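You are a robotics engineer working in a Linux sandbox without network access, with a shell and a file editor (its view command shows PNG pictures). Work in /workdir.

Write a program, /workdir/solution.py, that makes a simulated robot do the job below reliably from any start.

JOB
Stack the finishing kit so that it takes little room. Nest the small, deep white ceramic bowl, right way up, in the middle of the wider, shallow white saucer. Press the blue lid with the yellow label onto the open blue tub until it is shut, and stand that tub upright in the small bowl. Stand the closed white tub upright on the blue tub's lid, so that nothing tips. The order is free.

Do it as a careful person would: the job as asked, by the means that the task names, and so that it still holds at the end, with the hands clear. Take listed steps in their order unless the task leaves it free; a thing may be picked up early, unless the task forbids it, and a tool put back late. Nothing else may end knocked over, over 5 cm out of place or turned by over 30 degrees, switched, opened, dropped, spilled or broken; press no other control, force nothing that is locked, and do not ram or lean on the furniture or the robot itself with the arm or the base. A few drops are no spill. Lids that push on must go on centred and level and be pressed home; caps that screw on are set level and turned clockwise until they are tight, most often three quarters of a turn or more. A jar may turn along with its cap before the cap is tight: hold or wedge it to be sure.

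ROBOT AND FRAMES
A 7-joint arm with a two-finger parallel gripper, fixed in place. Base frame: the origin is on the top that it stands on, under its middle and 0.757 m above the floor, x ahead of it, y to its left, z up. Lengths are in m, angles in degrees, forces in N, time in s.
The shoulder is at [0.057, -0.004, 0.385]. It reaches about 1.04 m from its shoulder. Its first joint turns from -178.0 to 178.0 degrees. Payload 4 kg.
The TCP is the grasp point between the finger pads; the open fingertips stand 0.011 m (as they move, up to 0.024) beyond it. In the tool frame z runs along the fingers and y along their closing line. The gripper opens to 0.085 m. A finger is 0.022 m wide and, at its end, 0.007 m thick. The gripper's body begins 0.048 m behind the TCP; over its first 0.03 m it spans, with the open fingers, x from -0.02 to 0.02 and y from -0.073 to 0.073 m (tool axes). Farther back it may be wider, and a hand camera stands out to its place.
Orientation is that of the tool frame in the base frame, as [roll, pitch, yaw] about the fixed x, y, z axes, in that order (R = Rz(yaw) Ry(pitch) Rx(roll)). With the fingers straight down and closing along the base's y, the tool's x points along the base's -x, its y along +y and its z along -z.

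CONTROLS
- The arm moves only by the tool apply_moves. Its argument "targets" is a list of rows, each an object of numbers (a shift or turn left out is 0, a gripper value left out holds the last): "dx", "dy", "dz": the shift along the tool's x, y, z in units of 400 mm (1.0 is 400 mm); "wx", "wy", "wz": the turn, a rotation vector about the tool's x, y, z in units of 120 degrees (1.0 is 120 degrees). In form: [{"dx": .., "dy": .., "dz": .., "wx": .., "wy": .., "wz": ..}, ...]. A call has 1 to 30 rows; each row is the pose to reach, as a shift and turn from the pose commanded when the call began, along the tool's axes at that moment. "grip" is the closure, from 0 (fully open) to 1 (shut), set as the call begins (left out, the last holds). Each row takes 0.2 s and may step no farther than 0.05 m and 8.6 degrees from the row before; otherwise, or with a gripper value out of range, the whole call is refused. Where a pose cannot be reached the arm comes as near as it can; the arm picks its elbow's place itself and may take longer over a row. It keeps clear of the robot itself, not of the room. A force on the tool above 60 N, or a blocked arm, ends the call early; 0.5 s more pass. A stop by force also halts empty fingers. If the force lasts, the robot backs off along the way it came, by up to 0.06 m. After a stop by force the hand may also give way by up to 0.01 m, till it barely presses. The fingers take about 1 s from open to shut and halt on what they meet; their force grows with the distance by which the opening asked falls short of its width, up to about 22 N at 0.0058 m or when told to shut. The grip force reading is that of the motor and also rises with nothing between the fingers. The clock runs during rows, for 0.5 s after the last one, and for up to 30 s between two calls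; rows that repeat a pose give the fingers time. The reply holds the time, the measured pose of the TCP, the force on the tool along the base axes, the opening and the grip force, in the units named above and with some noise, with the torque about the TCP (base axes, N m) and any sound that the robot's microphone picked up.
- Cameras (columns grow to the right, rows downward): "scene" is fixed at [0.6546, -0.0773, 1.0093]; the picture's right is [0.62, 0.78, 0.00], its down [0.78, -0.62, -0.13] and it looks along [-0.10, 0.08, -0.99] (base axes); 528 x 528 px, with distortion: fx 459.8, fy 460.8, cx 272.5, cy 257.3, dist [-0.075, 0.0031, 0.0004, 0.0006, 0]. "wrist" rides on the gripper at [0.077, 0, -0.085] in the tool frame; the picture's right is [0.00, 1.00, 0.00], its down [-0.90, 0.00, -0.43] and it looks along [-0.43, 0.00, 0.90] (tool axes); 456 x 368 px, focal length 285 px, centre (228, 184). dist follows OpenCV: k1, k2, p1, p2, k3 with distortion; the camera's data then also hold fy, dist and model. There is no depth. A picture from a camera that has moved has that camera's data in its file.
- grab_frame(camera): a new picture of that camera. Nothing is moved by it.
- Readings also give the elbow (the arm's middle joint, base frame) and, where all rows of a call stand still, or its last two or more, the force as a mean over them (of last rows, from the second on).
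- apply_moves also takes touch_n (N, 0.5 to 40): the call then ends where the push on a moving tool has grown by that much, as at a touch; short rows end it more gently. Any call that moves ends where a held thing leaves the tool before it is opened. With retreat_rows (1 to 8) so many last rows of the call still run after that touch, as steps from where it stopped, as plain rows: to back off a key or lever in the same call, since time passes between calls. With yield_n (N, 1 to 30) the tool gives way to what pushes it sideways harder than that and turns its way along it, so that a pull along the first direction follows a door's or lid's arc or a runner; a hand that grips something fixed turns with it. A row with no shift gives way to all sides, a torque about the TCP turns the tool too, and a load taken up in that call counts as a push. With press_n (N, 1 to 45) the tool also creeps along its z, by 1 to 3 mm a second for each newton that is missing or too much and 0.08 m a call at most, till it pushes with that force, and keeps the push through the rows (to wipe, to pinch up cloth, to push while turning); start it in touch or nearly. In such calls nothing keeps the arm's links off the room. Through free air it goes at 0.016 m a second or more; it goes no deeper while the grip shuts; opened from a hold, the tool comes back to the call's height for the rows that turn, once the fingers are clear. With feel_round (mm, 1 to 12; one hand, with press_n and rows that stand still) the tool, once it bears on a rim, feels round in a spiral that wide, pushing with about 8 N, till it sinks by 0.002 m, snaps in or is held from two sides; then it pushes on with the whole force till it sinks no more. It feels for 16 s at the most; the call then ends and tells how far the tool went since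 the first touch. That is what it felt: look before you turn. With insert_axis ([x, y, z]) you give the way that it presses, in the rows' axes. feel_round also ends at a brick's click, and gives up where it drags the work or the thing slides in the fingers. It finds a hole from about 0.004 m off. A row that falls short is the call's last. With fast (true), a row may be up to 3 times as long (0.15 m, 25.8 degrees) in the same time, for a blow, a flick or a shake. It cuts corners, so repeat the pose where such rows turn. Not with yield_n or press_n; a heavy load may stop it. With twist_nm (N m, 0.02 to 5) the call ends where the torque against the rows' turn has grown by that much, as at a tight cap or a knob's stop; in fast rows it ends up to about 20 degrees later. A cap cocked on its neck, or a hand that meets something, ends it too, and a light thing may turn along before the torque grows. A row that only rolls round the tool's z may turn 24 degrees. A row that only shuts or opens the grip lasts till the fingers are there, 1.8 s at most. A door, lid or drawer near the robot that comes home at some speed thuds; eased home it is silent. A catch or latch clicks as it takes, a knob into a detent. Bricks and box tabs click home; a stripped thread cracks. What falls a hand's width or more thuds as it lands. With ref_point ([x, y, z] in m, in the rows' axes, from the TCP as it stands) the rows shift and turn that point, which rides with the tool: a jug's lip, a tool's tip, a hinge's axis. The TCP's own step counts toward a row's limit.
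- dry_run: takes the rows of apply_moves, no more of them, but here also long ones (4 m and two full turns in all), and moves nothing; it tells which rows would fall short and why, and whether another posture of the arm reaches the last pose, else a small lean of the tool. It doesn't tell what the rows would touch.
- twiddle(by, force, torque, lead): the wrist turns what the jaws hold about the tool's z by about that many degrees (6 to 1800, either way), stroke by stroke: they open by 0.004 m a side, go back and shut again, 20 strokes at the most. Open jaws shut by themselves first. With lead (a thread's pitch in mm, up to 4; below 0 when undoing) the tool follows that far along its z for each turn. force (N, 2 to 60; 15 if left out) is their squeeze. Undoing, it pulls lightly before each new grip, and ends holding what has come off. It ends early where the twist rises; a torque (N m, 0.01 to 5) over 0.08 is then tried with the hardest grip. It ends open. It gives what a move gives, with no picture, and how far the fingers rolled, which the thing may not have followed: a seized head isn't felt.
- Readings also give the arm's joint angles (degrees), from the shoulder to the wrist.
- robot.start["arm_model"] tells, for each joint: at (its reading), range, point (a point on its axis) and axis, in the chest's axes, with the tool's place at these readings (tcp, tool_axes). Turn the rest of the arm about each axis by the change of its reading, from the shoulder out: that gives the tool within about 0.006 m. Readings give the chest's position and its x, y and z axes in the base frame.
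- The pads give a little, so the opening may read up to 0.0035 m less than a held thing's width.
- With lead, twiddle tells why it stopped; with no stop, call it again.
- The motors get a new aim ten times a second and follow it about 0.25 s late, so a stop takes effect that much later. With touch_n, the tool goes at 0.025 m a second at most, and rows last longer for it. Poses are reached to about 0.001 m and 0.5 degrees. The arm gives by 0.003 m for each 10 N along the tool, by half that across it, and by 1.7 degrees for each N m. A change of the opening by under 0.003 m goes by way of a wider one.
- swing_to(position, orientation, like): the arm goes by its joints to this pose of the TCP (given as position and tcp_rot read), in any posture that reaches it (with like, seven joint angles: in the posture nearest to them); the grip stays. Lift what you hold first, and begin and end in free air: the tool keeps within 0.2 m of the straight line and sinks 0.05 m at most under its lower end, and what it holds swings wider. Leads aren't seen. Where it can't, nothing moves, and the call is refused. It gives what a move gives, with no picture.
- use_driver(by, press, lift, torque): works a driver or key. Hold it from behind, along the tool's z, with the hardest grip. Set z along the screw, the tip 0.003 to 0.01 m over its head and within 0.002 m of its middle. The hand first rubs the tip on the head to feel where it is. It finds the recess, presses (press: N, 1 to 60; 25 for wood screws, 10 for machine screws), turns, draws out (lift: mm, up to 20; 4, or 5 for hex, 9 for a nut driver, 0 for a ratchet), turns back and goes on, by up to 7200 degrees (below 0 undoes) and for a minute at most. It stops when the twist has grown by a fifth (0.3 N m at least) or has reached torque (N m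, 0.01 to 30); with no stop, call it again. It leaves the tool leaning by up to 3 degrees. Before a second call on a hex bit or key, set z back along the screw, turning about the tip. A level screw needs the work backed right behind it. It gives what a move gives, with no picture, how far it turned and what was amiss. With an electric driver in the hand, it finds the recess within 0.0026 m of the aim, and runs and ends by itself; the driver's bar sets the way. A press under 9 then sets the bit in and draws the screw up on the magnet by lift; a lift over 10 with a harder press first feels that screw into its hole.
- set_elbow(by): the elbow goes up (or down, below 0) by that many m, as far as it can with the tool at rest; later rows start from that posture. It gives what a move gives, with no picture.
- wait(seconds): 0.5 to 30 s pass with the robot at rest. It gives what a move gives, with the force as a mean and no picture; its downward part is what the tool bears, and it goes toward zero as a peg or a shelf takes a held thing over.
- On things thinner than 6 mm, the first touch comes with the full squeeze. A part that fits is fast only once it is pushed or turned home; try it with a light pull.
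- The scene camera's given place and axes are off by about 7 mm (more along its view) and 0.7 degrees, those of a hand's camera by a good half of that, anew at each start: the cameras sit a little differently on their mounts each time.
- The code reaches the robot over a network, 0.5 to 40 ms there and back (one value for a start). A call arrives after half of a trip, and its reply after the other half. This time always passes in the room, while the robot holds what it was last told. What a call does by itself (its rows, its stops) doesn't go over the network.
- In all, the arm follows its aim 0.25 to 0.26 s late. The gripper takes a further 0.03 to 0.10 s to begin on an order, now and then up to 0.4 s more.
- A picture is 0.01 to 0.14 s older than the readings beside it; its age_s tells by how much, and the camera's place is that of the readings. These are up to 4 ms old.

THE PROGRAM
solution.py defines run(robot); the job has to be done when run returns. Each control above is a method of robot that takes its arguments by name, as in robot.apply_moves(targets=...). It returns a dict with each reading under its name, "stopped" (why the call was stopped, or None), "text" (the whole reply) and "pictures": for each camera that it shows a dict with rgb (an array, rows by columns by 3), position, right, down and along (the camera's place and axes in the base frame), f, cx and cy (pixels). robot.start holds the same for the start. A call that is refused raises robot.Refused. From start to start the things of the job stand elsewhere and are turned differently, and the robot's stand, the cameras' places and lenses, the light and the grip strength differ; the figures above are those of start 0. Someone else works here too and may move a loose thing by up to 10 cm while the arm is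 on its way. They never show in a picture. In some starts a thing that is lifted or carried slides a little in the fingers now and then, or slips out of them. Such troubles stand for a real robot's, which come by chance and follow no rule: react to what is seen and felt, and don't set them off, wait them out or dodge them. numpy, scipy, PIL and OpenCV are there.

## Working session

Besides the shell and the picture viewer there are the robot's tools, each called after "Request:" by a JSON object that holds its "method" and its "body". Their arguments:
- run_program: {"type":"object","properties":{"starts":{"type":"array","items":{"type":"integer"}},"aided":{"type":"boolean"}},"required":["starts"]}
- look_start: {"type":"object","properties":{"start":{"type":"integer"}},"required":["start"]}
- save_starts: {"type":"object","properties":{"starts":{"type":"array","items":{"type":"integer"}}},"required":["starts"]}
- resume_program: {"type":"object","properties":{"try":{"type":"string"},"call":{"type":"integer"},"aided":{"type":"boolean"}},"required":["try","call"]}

Start 0 reads:
clock: 0.0
position: [0.4172, -0.3064, 0.2627]
tcp_rot: [-180.0, 0.0, -180.0]
wrist_force: [-0.1, -0.3, 0.4]
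ft_torque: [0.0, 0.01, 0.03]
grip_width: 0.0852
finger_force: 0.0
joint angles: [-35.0, 30.0, 8.7, 94.4, -5.3, 55.9, -134.5]
elbow: [0.2297, -0.1239, 0.7481]
chest position: [-0.0002, 0.0001, 0.3846]
chest axes: [[1.0, 0.0, 0.0], [0.0, 1.0, 0.0], [0.0, 0.0, 1.0]]
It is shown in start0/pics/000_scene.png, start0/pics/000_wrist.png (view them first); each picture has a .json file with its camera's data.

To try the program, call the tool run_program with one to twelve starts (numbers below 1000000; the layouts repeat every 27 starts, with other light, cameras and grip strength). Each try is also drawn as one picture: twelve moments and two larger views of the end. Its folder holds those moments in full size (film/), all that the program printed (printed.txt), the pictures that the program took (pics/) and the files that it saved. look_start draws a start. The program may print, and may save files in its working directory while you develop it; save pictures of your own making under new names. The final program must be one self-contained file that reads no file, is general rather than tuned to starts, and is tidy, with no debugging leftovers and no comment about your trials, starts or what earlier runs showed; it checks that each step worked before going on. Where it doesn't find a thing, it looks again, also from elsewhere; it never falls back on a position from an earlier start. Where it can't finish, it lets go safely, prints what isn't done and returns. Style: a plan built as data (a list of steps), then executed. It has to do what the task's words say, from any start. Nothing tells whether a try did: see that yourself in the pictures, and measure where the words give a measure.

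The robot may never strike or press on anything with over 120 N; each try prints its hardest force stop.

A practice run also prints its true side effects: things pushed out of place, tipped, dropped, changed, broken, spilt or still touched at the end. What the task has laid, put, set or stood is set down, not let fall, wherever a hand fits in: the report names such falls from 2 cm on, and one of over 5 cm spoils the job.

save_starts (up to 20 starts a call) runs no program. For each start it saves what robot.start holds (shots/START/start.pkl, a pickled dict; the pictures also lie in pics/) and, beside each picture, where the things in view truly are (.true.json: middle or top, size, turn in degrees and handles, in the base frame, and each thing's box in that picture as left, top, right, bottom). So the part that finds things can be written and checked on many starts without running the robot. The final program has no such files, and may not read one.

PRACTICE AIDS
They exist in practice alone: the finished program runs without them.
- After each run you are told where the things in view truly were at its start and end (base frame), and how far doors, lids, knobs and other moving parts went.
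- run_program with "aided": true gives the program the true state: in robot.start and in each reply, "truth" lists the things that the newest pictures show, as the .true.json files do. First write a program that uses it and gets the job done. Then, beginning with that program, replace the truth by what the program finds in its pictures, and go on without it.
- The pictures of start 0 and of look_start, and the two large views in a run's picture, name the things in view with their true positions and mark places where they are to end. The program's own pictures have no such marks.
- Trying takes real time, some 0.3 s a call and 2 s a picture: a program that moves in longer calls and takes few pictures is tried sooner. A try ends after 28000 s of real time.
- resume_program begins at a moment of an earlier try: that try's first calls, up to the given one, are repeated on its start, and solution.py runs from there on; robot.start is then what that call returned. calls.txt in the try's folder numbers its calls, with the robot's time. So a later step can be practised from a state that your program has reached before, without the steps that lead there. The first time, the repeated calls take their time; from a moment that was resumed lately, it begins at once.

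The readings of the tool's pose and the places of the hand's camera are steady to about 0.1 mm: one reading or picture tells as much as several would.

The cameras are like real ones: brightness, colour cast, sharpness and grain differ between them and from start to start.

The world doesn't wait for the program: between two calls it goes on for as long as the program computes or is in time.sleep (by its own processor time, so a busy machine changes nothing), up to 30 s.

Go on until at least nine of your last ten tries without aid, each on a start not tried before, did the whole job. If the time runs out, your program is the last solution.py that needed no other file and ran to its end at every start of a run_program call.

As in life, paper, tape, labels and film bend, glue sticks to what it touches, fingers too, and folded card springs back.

```bash
cd /workdir; ls -laR . | head -50; cat start0/pics/*.json; nproc; free -g; python3 -V
```

```text
.:
total 16
drwxr-xr-x  4 agent agent 4096 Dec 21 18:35 .
drwxr-xr-x 22 root  root  4096 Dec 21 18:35 ..
drwxr-xr-x  2 agent agent 4096 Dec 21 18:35 pics
drwxr-xr-x  3 agent agent 4096 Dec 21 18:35 start0

./pics:
total 8
drwxr-xr-x 2 agent agent 4096 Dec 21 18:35 .
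drwxr-xr-x 4 agent agent 4096 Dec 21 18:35 ..

./start0:
total 12
drwxr-xr-x 3 agent agent 4096 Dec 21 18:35 .
drwxr-xr-x 4 agent agent 4096 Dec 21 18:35 ..
drwxr-xr-x 2 agent agent 4096 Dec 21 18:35 pics

./start0/pics:
total 612
drwxr-xr-x 2 agent agent   4096 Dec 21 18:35 .
drwxr-xr-x 3 agent agent   4096 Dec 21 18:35 ..
-rw-r--r-- 1 agent agent    274 Jan  1  1970 000_scene.json
-rw-r--r-- 1 agent agent 415416 Jan  1  1970 000_scene.png
-rw-r--r-- 1 agent agent    195 Jan  1  1970 000_wrist.json
-rw-r--r-- 1 agent agent 189242 Jan  1  1970 000_wrist.png
{"position": [0.6546, -0.0773, 1.0093], "right": [0.6232, 0.7821, 0.0], "down": [0.7756, -0.618, -0.1285], "along": [-0.1005, 0.0801, -0.9917], "f": 459.8, "cx": 272.5, "cy": 257.3, "fy": 460.8, "dist": [-0.075, 0.0031, 0.0004, 0.0006, 0], "model": "radial", "age_s": 0.037}{"position": [0.3395, -0.3069, 0.3466], "right": [-0.0012, 1.0, 0.001], "down": [0.9032, 0.0006, 0.4291], "along": [0.4291, 0.0014, -0.9032], "f": 285.1, "cx": 228.0, "cy": 184.0, "age_s": 0.039}2
               total        used        free      shared  buff/cache   available
Mem:               3           0           3           0           0           3
Swap:              0           0           0
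Python 3.13.15
```

View /workdir/start0/pics/000_scene.png

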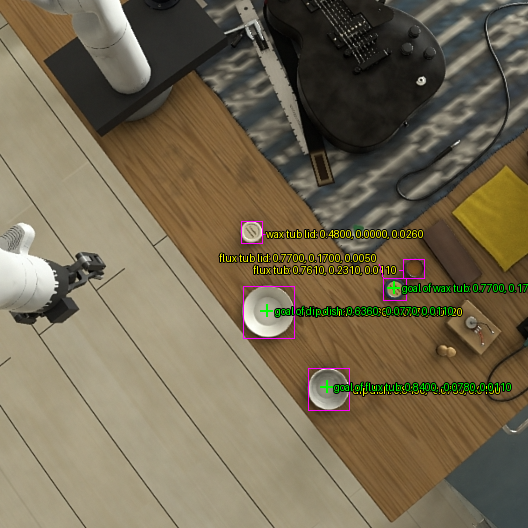

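View /workdir/start0/pics/000_wrist.png

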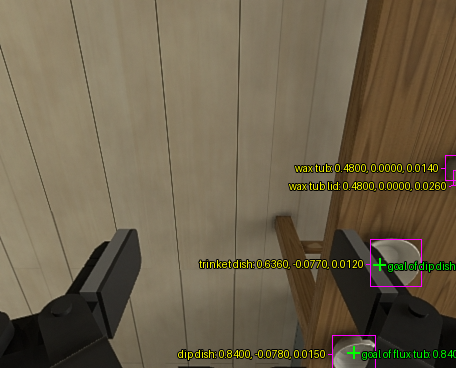

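Request:
{"method": "save_starts", "body": {"starts": [0,1,2,3,4,5,6,7,8,9,10,11,12,13,14,15,16,17,18,19]}}

```text
shots/0: start.pkl, pics/000_scene.true.json, pics/000_wrist.true.json
shots/1: start.pkl, pics/000_scene.true.json, pics/000_wrist.true.json
shots/2: start.pkl, pics/000_scene.true.json, pics/000_wrist.true.json
shots/3: start.pkl, pics/000_scene.true.json, pics/000_wrist.true.json
shots/4: start.pkl, pics/000_scene.true.json, pics/000_wrist.true.json
shots/5: start.pkl, pics/000_scene.true.json, pics/000_wrist.true.json
shots/6: start.pkl, pics/000_scene.true.json, pics/000_wrist.true.json
shots/7: start.pkl, pics/000_scene.true.json, pics/000_wrist.true.json
shots/8: start.pkl, pics/000_scene.true.json, pics/000_wrist.true.json
shots/9: start.pkl, pics/000_scene.true.json, pics/000_wrist.true.json
shots/10: start.pkl, pics/000_scene.true.json, pics/000_wrist.true.json
shots/11: start.pkl, pics/000_scene.true.json, pics/000_wrist.true.json
shots/12: start.pkl, pics/000_scene.true.json, pics/000_wrist.true.json
shots/13: start.pkl, pics/000_scene.true.json, pics/000_wrist.true.json
shots/14: start.pkl, pics/000_scene.true.json, pics/000_wrist.true.json
shots/15: start.pkl, pics/000_scene.true.json, pics/000_wrist.true.json
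shots/16: start.pkl, pics/000_scene.true.json, pics/000_wrist.true.json
shots/17: start.pkl, pics/000_scene.true.json, pics/000_wrist.true.json
shots/18: start.pkl, pics/000_scene.true.json, pics/000_wrist.true.json
shots/19: start.pkl, pics/000_scene.true.json, pics/000_wrist.true.json
```

Request:
{"method": "save_starts", "body": {"starts": [20,21,22,23,24,25,26,27,28,29,30,31,32,33,34,35,36,37,38,39]}}

```text
shots/20: start.pkl, pics/000_scene.true.json, pics/000_wrist.true.json
shots/21: start.pkl, pics/000_scene.true.json, pics/000_wrist.true.json
shots/22: start.pkl, pics/000_scene.true.json, pics/000_wrist.true.json
shots/23: start.pkl, pics/000_scene.true.json, pics/000_wrist.true.json
shots/24: start.pkl, pics/000_scene.true.json, pics/000_wrist.true.json
shots/25: start.pkl, pics/000_scene.true.json, pics/000_wrist.true.json
shots/26: start.pkl, pics/000_scene.true.json, pics/000_wrist.true.json
shots/27: start.pkl, pics/000_scene.true.json, pics/000_wrist.true.json
shots/28: start.pkl, pics/000_scene.true.json, pics/000_wrist.true.json
shots/29: start.pkl, pics/000_scene.true.json, pics/000_wrist.true.json
shots/30: start.pkl, pics/000_scene.true.json, pics/000_wrist.true.json
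shots/31: start.pkl, pics/000_scene.true.json, pics/000_wrist.true.json
shots/32: start.pkl, pics/000_scene.true.json, pics/000_wrist.true.json
shots/33: start.pkl, pics/000_scene.true.json, pics/000_wrist.true.json
shots/34: start.pkl, pics/000_scene.true.json, pics/000_wrist.true.json
shots/35: start.pkl, pics/000_scene.true.json, pics/000_wrist.true.json
shots/36: start.pkl, pics/000_scene.true.json, pics/000_wrist.true.json
shots/37: start.pkl, pics/000_scene.true.json, pics/000_wrist.true.json
shots/38: start.pkl, pics/000_scene.true.json, pics/000_wrist.true.json
shots/39: start.pkl, pics/000_scene.true.json, pics/000_wrist.true.json
```

```bash
cd /workdir; ls -R shots/0; cat shots/0/pics/000_scene.true.json; echo; python3 -c "
import pickle
d=pickle.load(open('shots/0/start.pkl','rb'))
for k,v in d.items():
    if k=='pictures':
        for c,p in v.items():
            print(c,{a:(b if a!='rgb' else b.shape) for a,b in p.items()})
    else: print(k,':',v)
"; pip list 2>/dev/null
```

```text
shots/0:
pics
start.pkl

shots/0/pics:
000_scene.json
000_scene.png
000_scene.true.json
000_wrist.json
000_wrist.png
000_wrist.true.json
{"time_s": 0.0, "things": [{"name": "dip dish", "centre": [0.84, -0.078, 0.015], "size": [0.085, 0.083, 0.03], "yaw": -100.0, "tilt": 0, "foot_top_z": [0.0, 0.03], "box": [308, 368, 349, 410]}, {"name": "trinket dish", "centre": [0.636, -0.077, 0.012], "size": [0.11, 0.11, 0.024], "yaw": -90.0, "tilt": 0, "foot_top_z": [0.0, 0.024], "box": [243, 286, 294, 338]}, {"name": "flux tub", "centre": [0.761, 0.231, 0.011], "size": [0.04, 0.04, 0.021], "yaw": 107.0, "tilt": 0, "foot_top_z": [0.0, 0.021], "box": [403, 259, 424, 278]}, {"name": "wax tub", "centre": [0.48, 0.0, 0.014], "size": [0.04, 0.04, 0.027], "yaw": 0.0, "tilt": 0, "foot_top_z":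 [0.0, 0.027]}, {"name": "flux tub lid", "centre": [0.77, 0.17, 0.005], "size": [0.048, 0.048, 0.01], "yaw": 0.0, "tilt": 0, "foot_top_z": [0.0, 0.01], "box": [383, 278, 406, 300]}, {"name": "wax tub lid", "centre": [0.48, 0.0, 0.026], "size": [0.048, 0.048, 0.01], "yaw": 0.0, "tilt": 0, "foot_top_z": [0.022, 0.031], "box": [241, 221, 262, 243]}]}
stopped : None
text : clock: 0.0
position: [0.4172, -0.3064, 0.2627]
tcp_rot: [-180.0, 0.0, -180.0]
wrist_force: [-0.1, -0.3, 0.4]
ft_torque: [0.0, 0.01, 0.03]
grip_width: 0.0852
finger_force: 0.0
joint angles: [-35.0, 30.0, 8.7, 94.4, -5.3, 55.9, -134.5]
elbow: [0.2297, -0.1239, 0.7481]
chest position: [-0.0002, 0.0001, 0.3846]
chest axes: [[1.0, 0.0, 0.0], [0.0, 1.0, 0.0], [0.0, 0.0, 1.0]]
clock : 0.0
position : [0.4172, -0.3064, 0.2627]
tcp_rot : [-180.0, 0.0, -180.0]
wrist_force : [-0.1, -0.3, 0.4]
ft_torque : [0.0, 0.01, 0.03]
grip_width : 0.0852
finger_force : 0.0
joint angles : [-35.0, 30.0, 8.7, 94.4, -5.3, 55.9, -134.5]
elbow : [0.2297, -0.1239, 0.7481]
chest position : [-0.0002, 0.0001, 0.3846]
chest axes : [[1.0, 0.0, 0.0], [0.0, 1.0, 0.0], [0.0, 0.0, 1.0]]
scene {'position': array([ 0.6546, -0.0773,  1.0093]), 'right': array([0.6232, 0.7821, 0.    ]), 'down': array([ 0.7756, -0.618 , -0.1285]), 'along': array([-0.1005,  0.0801, -0.9917]), 'f': 459.8, 'cx': 272.5, 'cy': 257.3, 'fy': 460.8, 'dist': array([-0.075 ,  0.0031,  0.0004,  0.0006,  0.    ]), 'model': 'radial', 'age_s': 0.037, 'rgb': (528, 528, 3)}
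wrist {'position': array([ 0.3395, -0.3069,  0.3466]), 'right': array([-0.0012,  1.    ,  0.001 ]), 'down': array([9.032e-01, 6.000e-04, 4.291e-01]), 'along': array([ 0.4291,  0.0014, -0.9032]), 'f': 285.1, 'cx': 228.0, 'cy': 184.0, 'age_s': 0.039, 'rgb': (368, 456, 3)}
arm_model : {'at': [-34.98, 30.03, 8.72, 94.44, -5.26, 55.93, -134.5], 'range': [[-175.0, 175.0], [-126.0, 126.0], [-175.0, 175.0], [2.0, 145.0], [-175.0, 175.0], [-117.0, 117.0], [-175.0, 175.0]], 'point': [[0.06, 0.0, -0.1283], [0.0569, -0.0044, 0.0], [0.1395, -0.07, 0.1822], [0.2301, -0.1257, 0.3638], [0.3554, -0.2441, 0.2466], [0.4171, -0.3066, 0.1872], [0.4172, -0.3065, 0.0198]], 'axis': [[0.0, 0.0, 1.0], [0.5733, 0.8194, 0.0], [-0.4101, 0.2869, -0.8658], [0.6742, 0.7346, -0.0759], [-0.5806, 0.5908, 0.5602], [0.7132, 0.7009, 0.0], [0.0, 0.0, 1.0]], 'slides': [False, False, False, False, False, False, False], 'tcp': [0.4172, -0.3065, -0.1223], 'tool_axes': [[-1.0, 0.0, 0.0], [0.0, 1.0, 0.0], [0.0, 0.0, -1.0]]}
```

```bash
cd /workdir; mkdir -p v; python3 -c "
from PIL import Image
for b in range(3):
    im=Image.new('RGB',(528*3,528*3))
    for i in range(9):
        im.paste(Image.open(f'shots/{b*9+i}/pics/000_scene.png'),((i%3)*528,(i//3)*528))
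    im.save(f'v/m{b}.png')
"
```

```text
(no output)
```

View /workdir/v/m0.png

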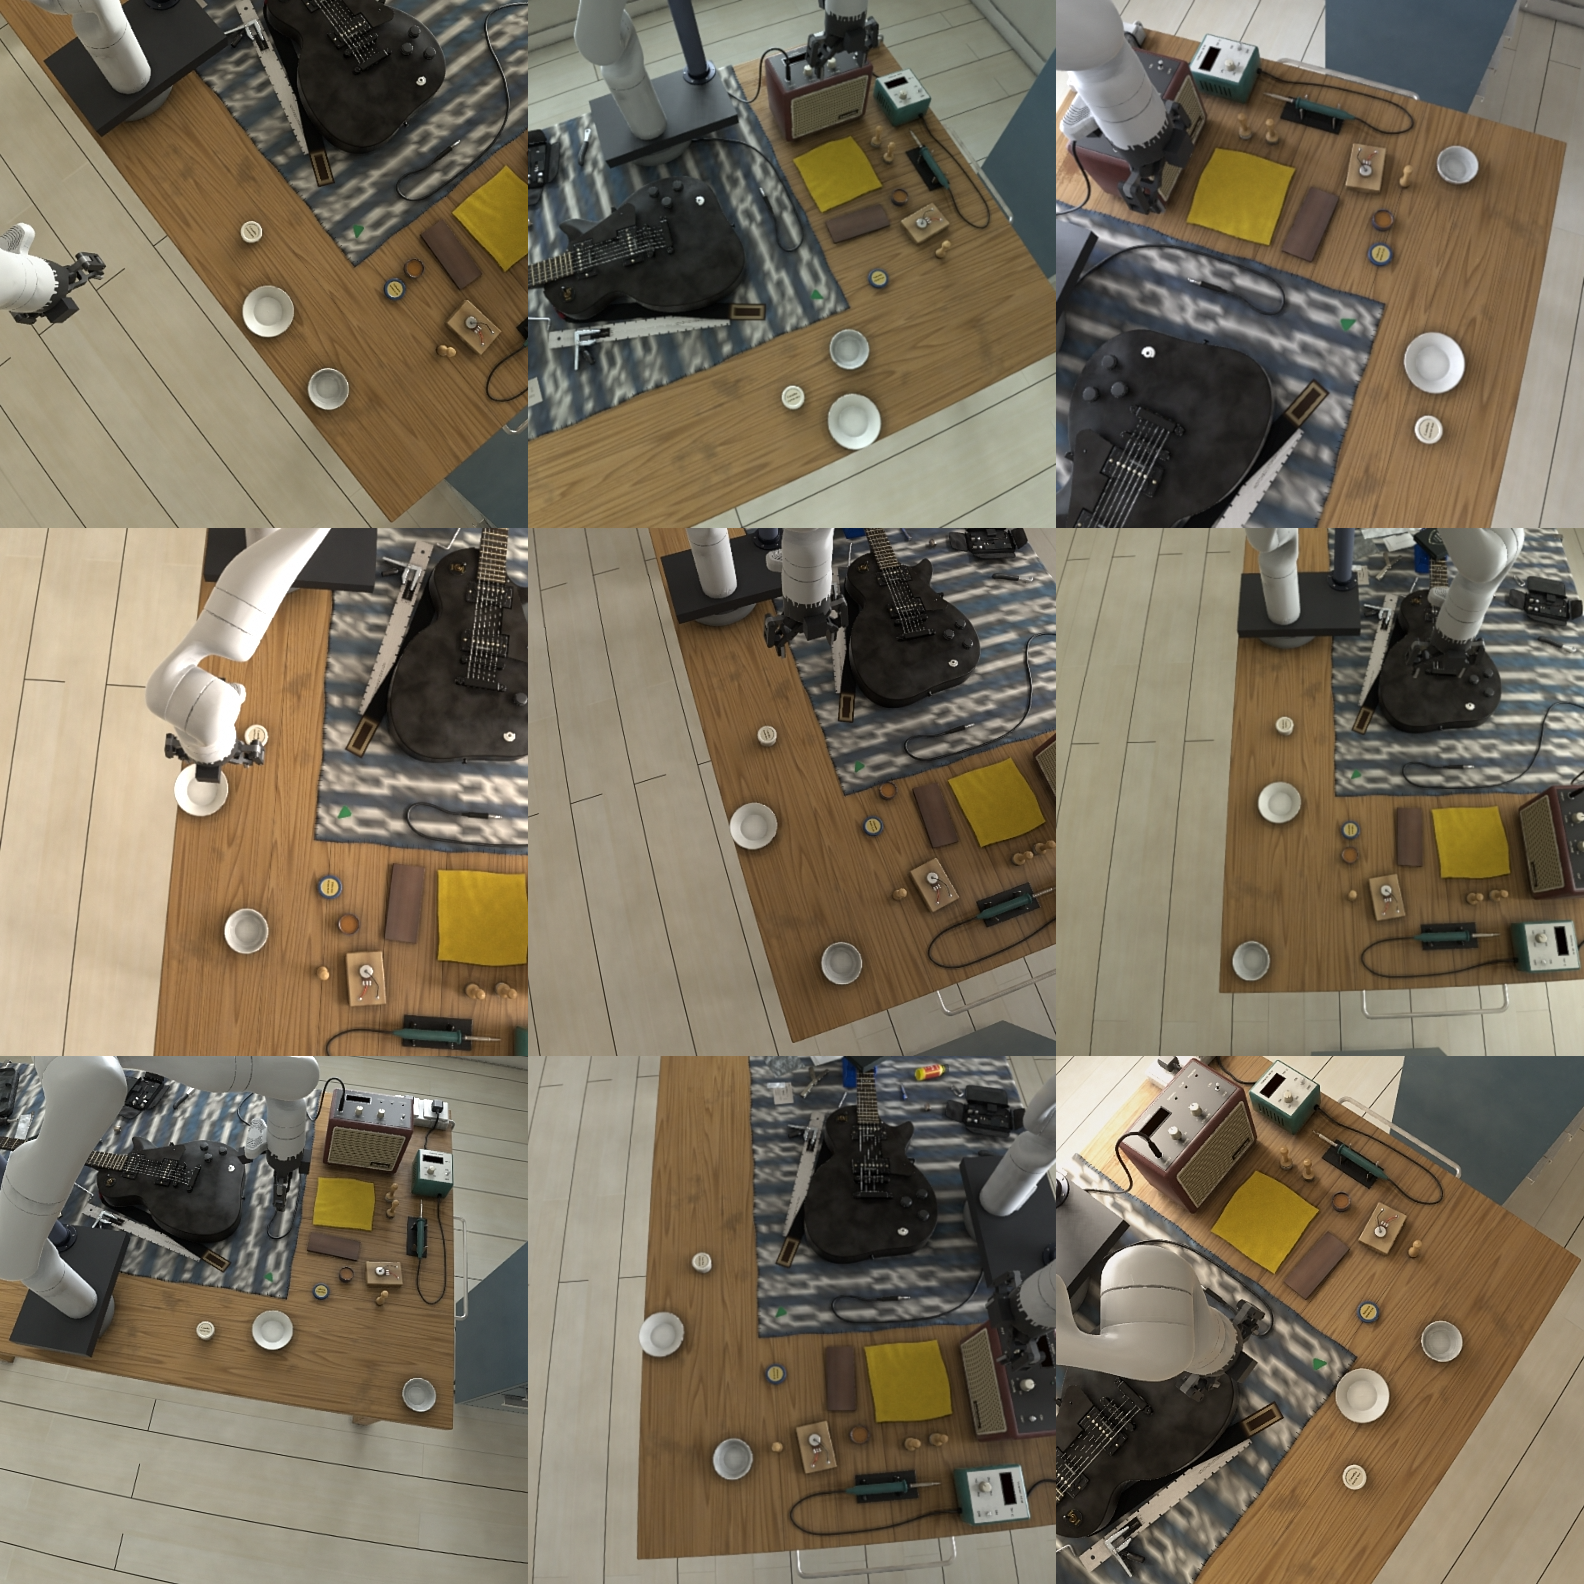

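View /workdir/v/m1.png

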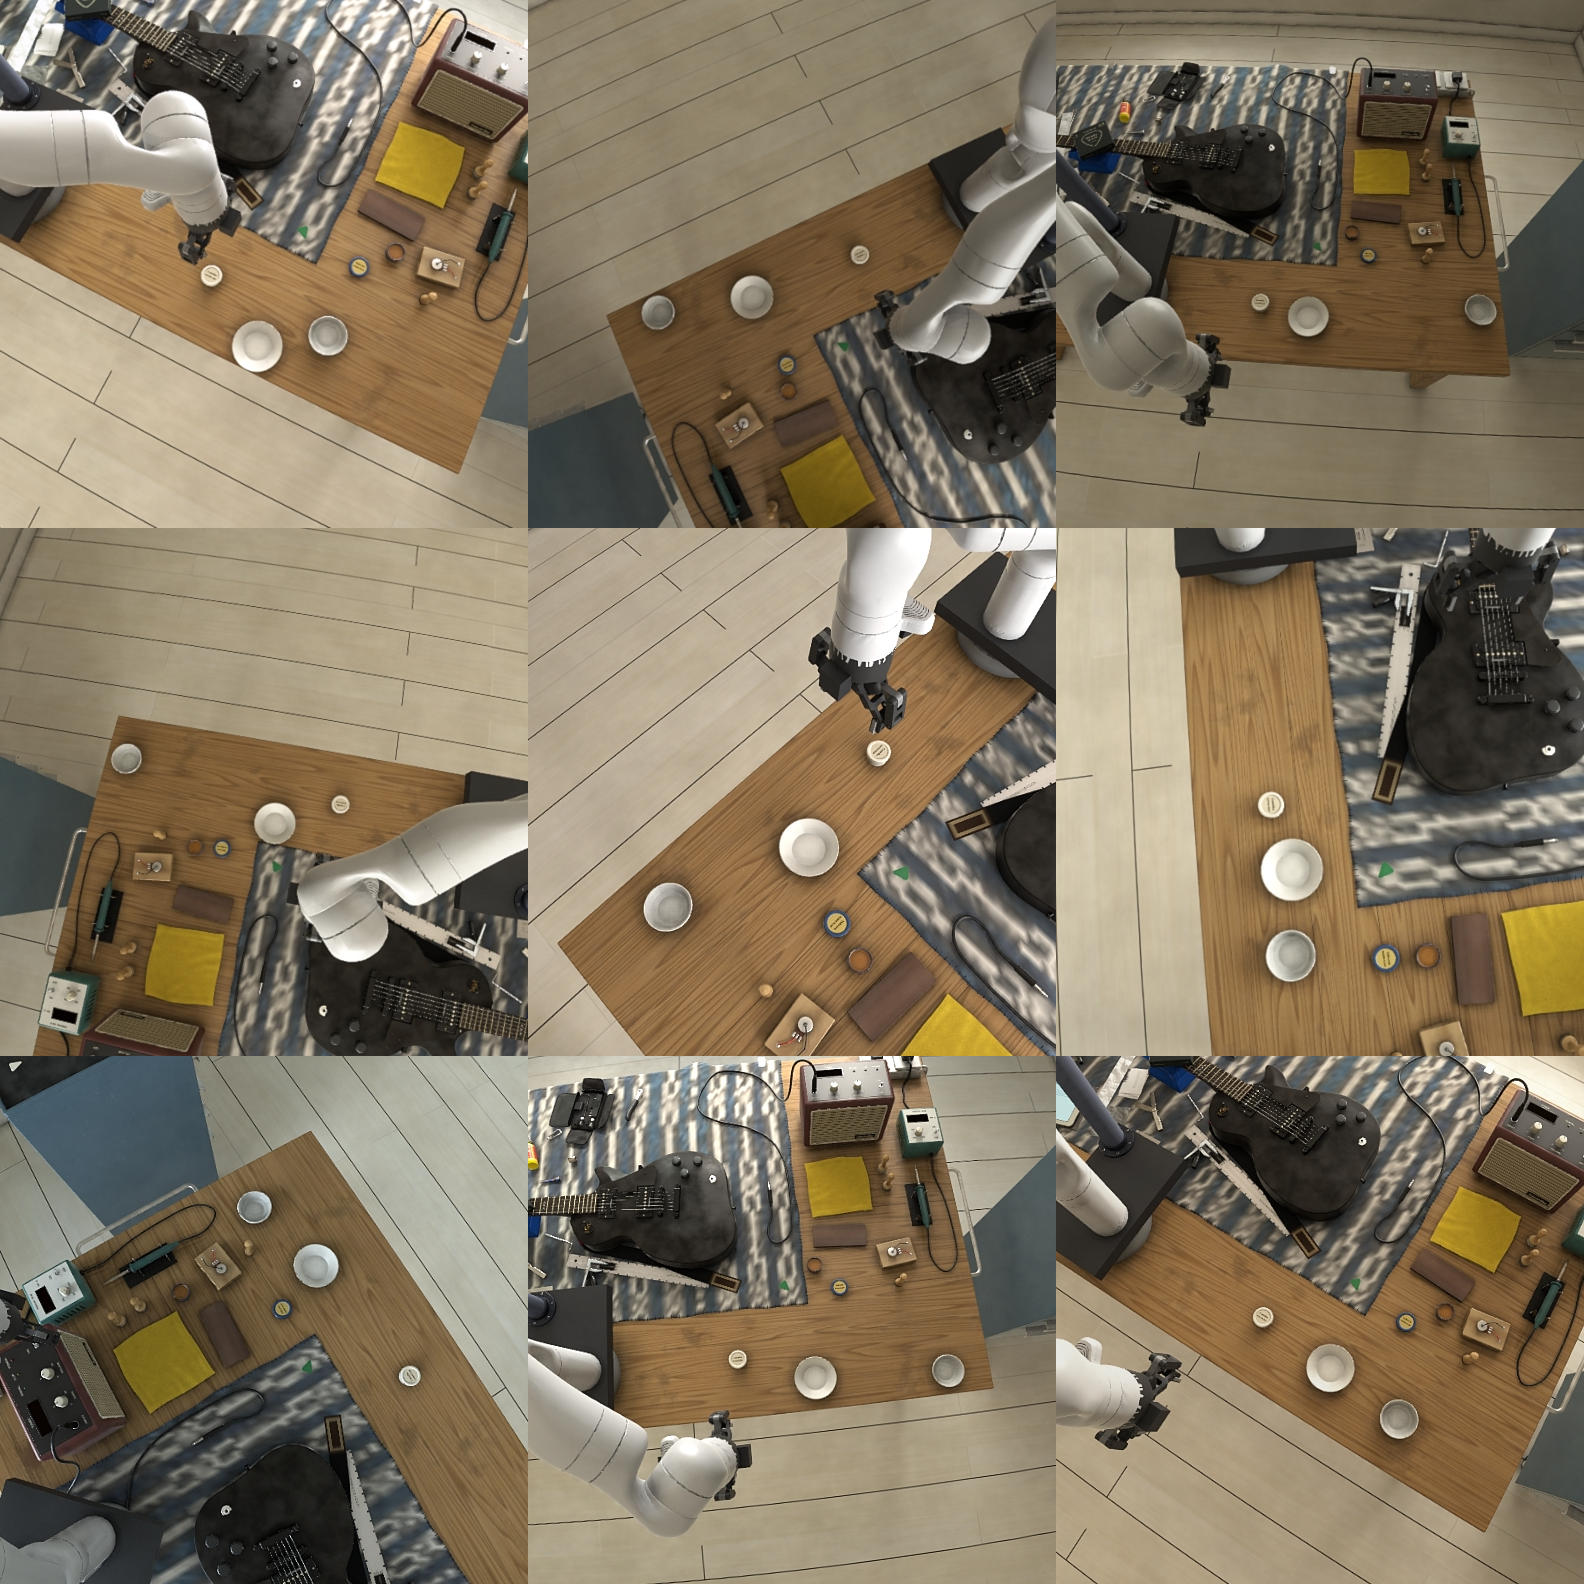

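View /workdir/v/m2.png

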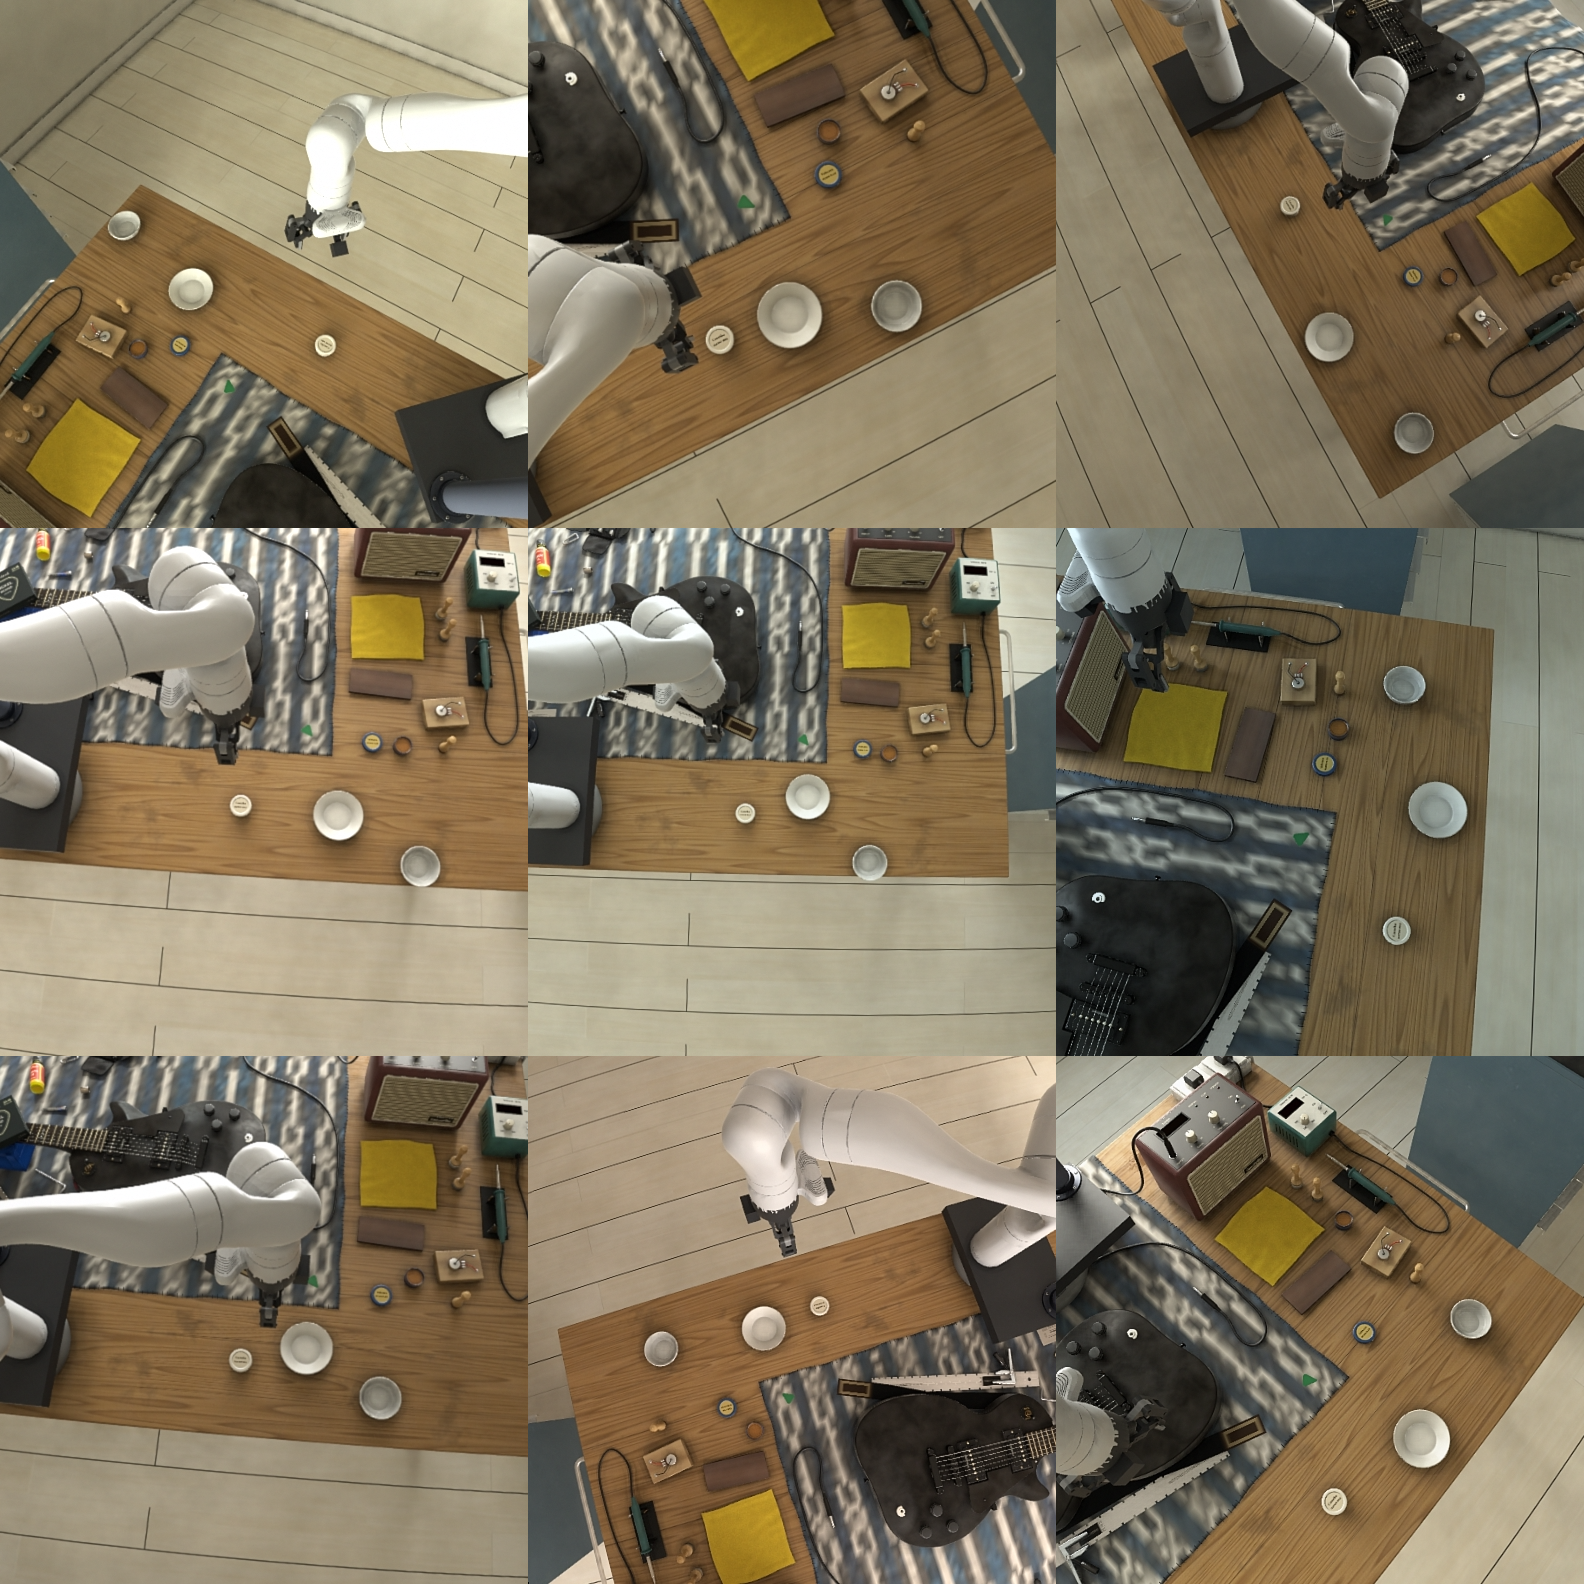

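```bash
cd /workdir; python3 -c "
import json,pickle
for s in range(40):
    t=json.load(open(f'shots/{s}/pics/000_scene.true.json'))
    d=pickle.load(open(f'shots/{s}/start.pkl','rb'))
    print(s,d['position'],d['tcp_rot'],d['pictures']['scene']['position'],d['pictures']['scene']['f'],d['pictures']['scene']['rgb'].shape, d['pictures']['wrist']['f'])
    print('   ',' | '.join(f\"{x['name']} {x['centre']} {x['size'] if s<4 else ''}\" for x in t['things']))
"; python3 -c "import cv2,scipy,numpy;print(cv2.__version__,scipy.__version__,numpy.__version__)"
```

```text
0 [0.4172, -0.3064, 0.2627] [-180.0, 0.0, -180.0] [ 0.6546 -0.0773  1.0093] 459.8 (528, 528, 3) 285.1
    dip dish [0.84, -0.078, 0.015] [0.085, 0.083, 0.03] | trinket dish [0.636, -0.077, 0.012] [0.11, 0.11, 0.024] | flux tub [0.761, 0.231, 0.011] [0.04, 0.04, 0.021] | wax tub [0.48, 0.0, 0.014] [0.04, 0.04, 0.027] | flux tub lid [0.77, 0.17, 0.005] [0.048, 0.048, 0.01] | wax tub lid [0.48, 0.0, 0.026] [0.048, 0.048, 0.01]
1 [0.2699, 0.4171, 0.3067] [-180.0, 0.0, 180.0] [0.8843 0.0774 0.9664] 436.5 (528, 528, 3) 285.1
4.12.0 1.16.1 2.3.5Traceback (most recent call last):
  File "<string>", line 7, in <module>
    print('   ',' | '.join(f"{x['name']} {x['centre']} {x['size'] if s<4 else ''}" for x in t['things']))
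                ~~~~~~~~~~^^^^^^^^^^^^^^^^^^^^^^^^^^^^^^^^^^^^^^^^^^^^^^^^^^^^^^^^^^^^^^^^^^^^^^^^^^^^^^
  File "<string>", line 7, in <genexpr>
    print('   ',' | '.join(f"{x['name']} {x['centre']} {x['size'] if s<4 else ''}" for x in t['things']))
                                                        ~^^^^^^^^
KeyError: 'size'
```

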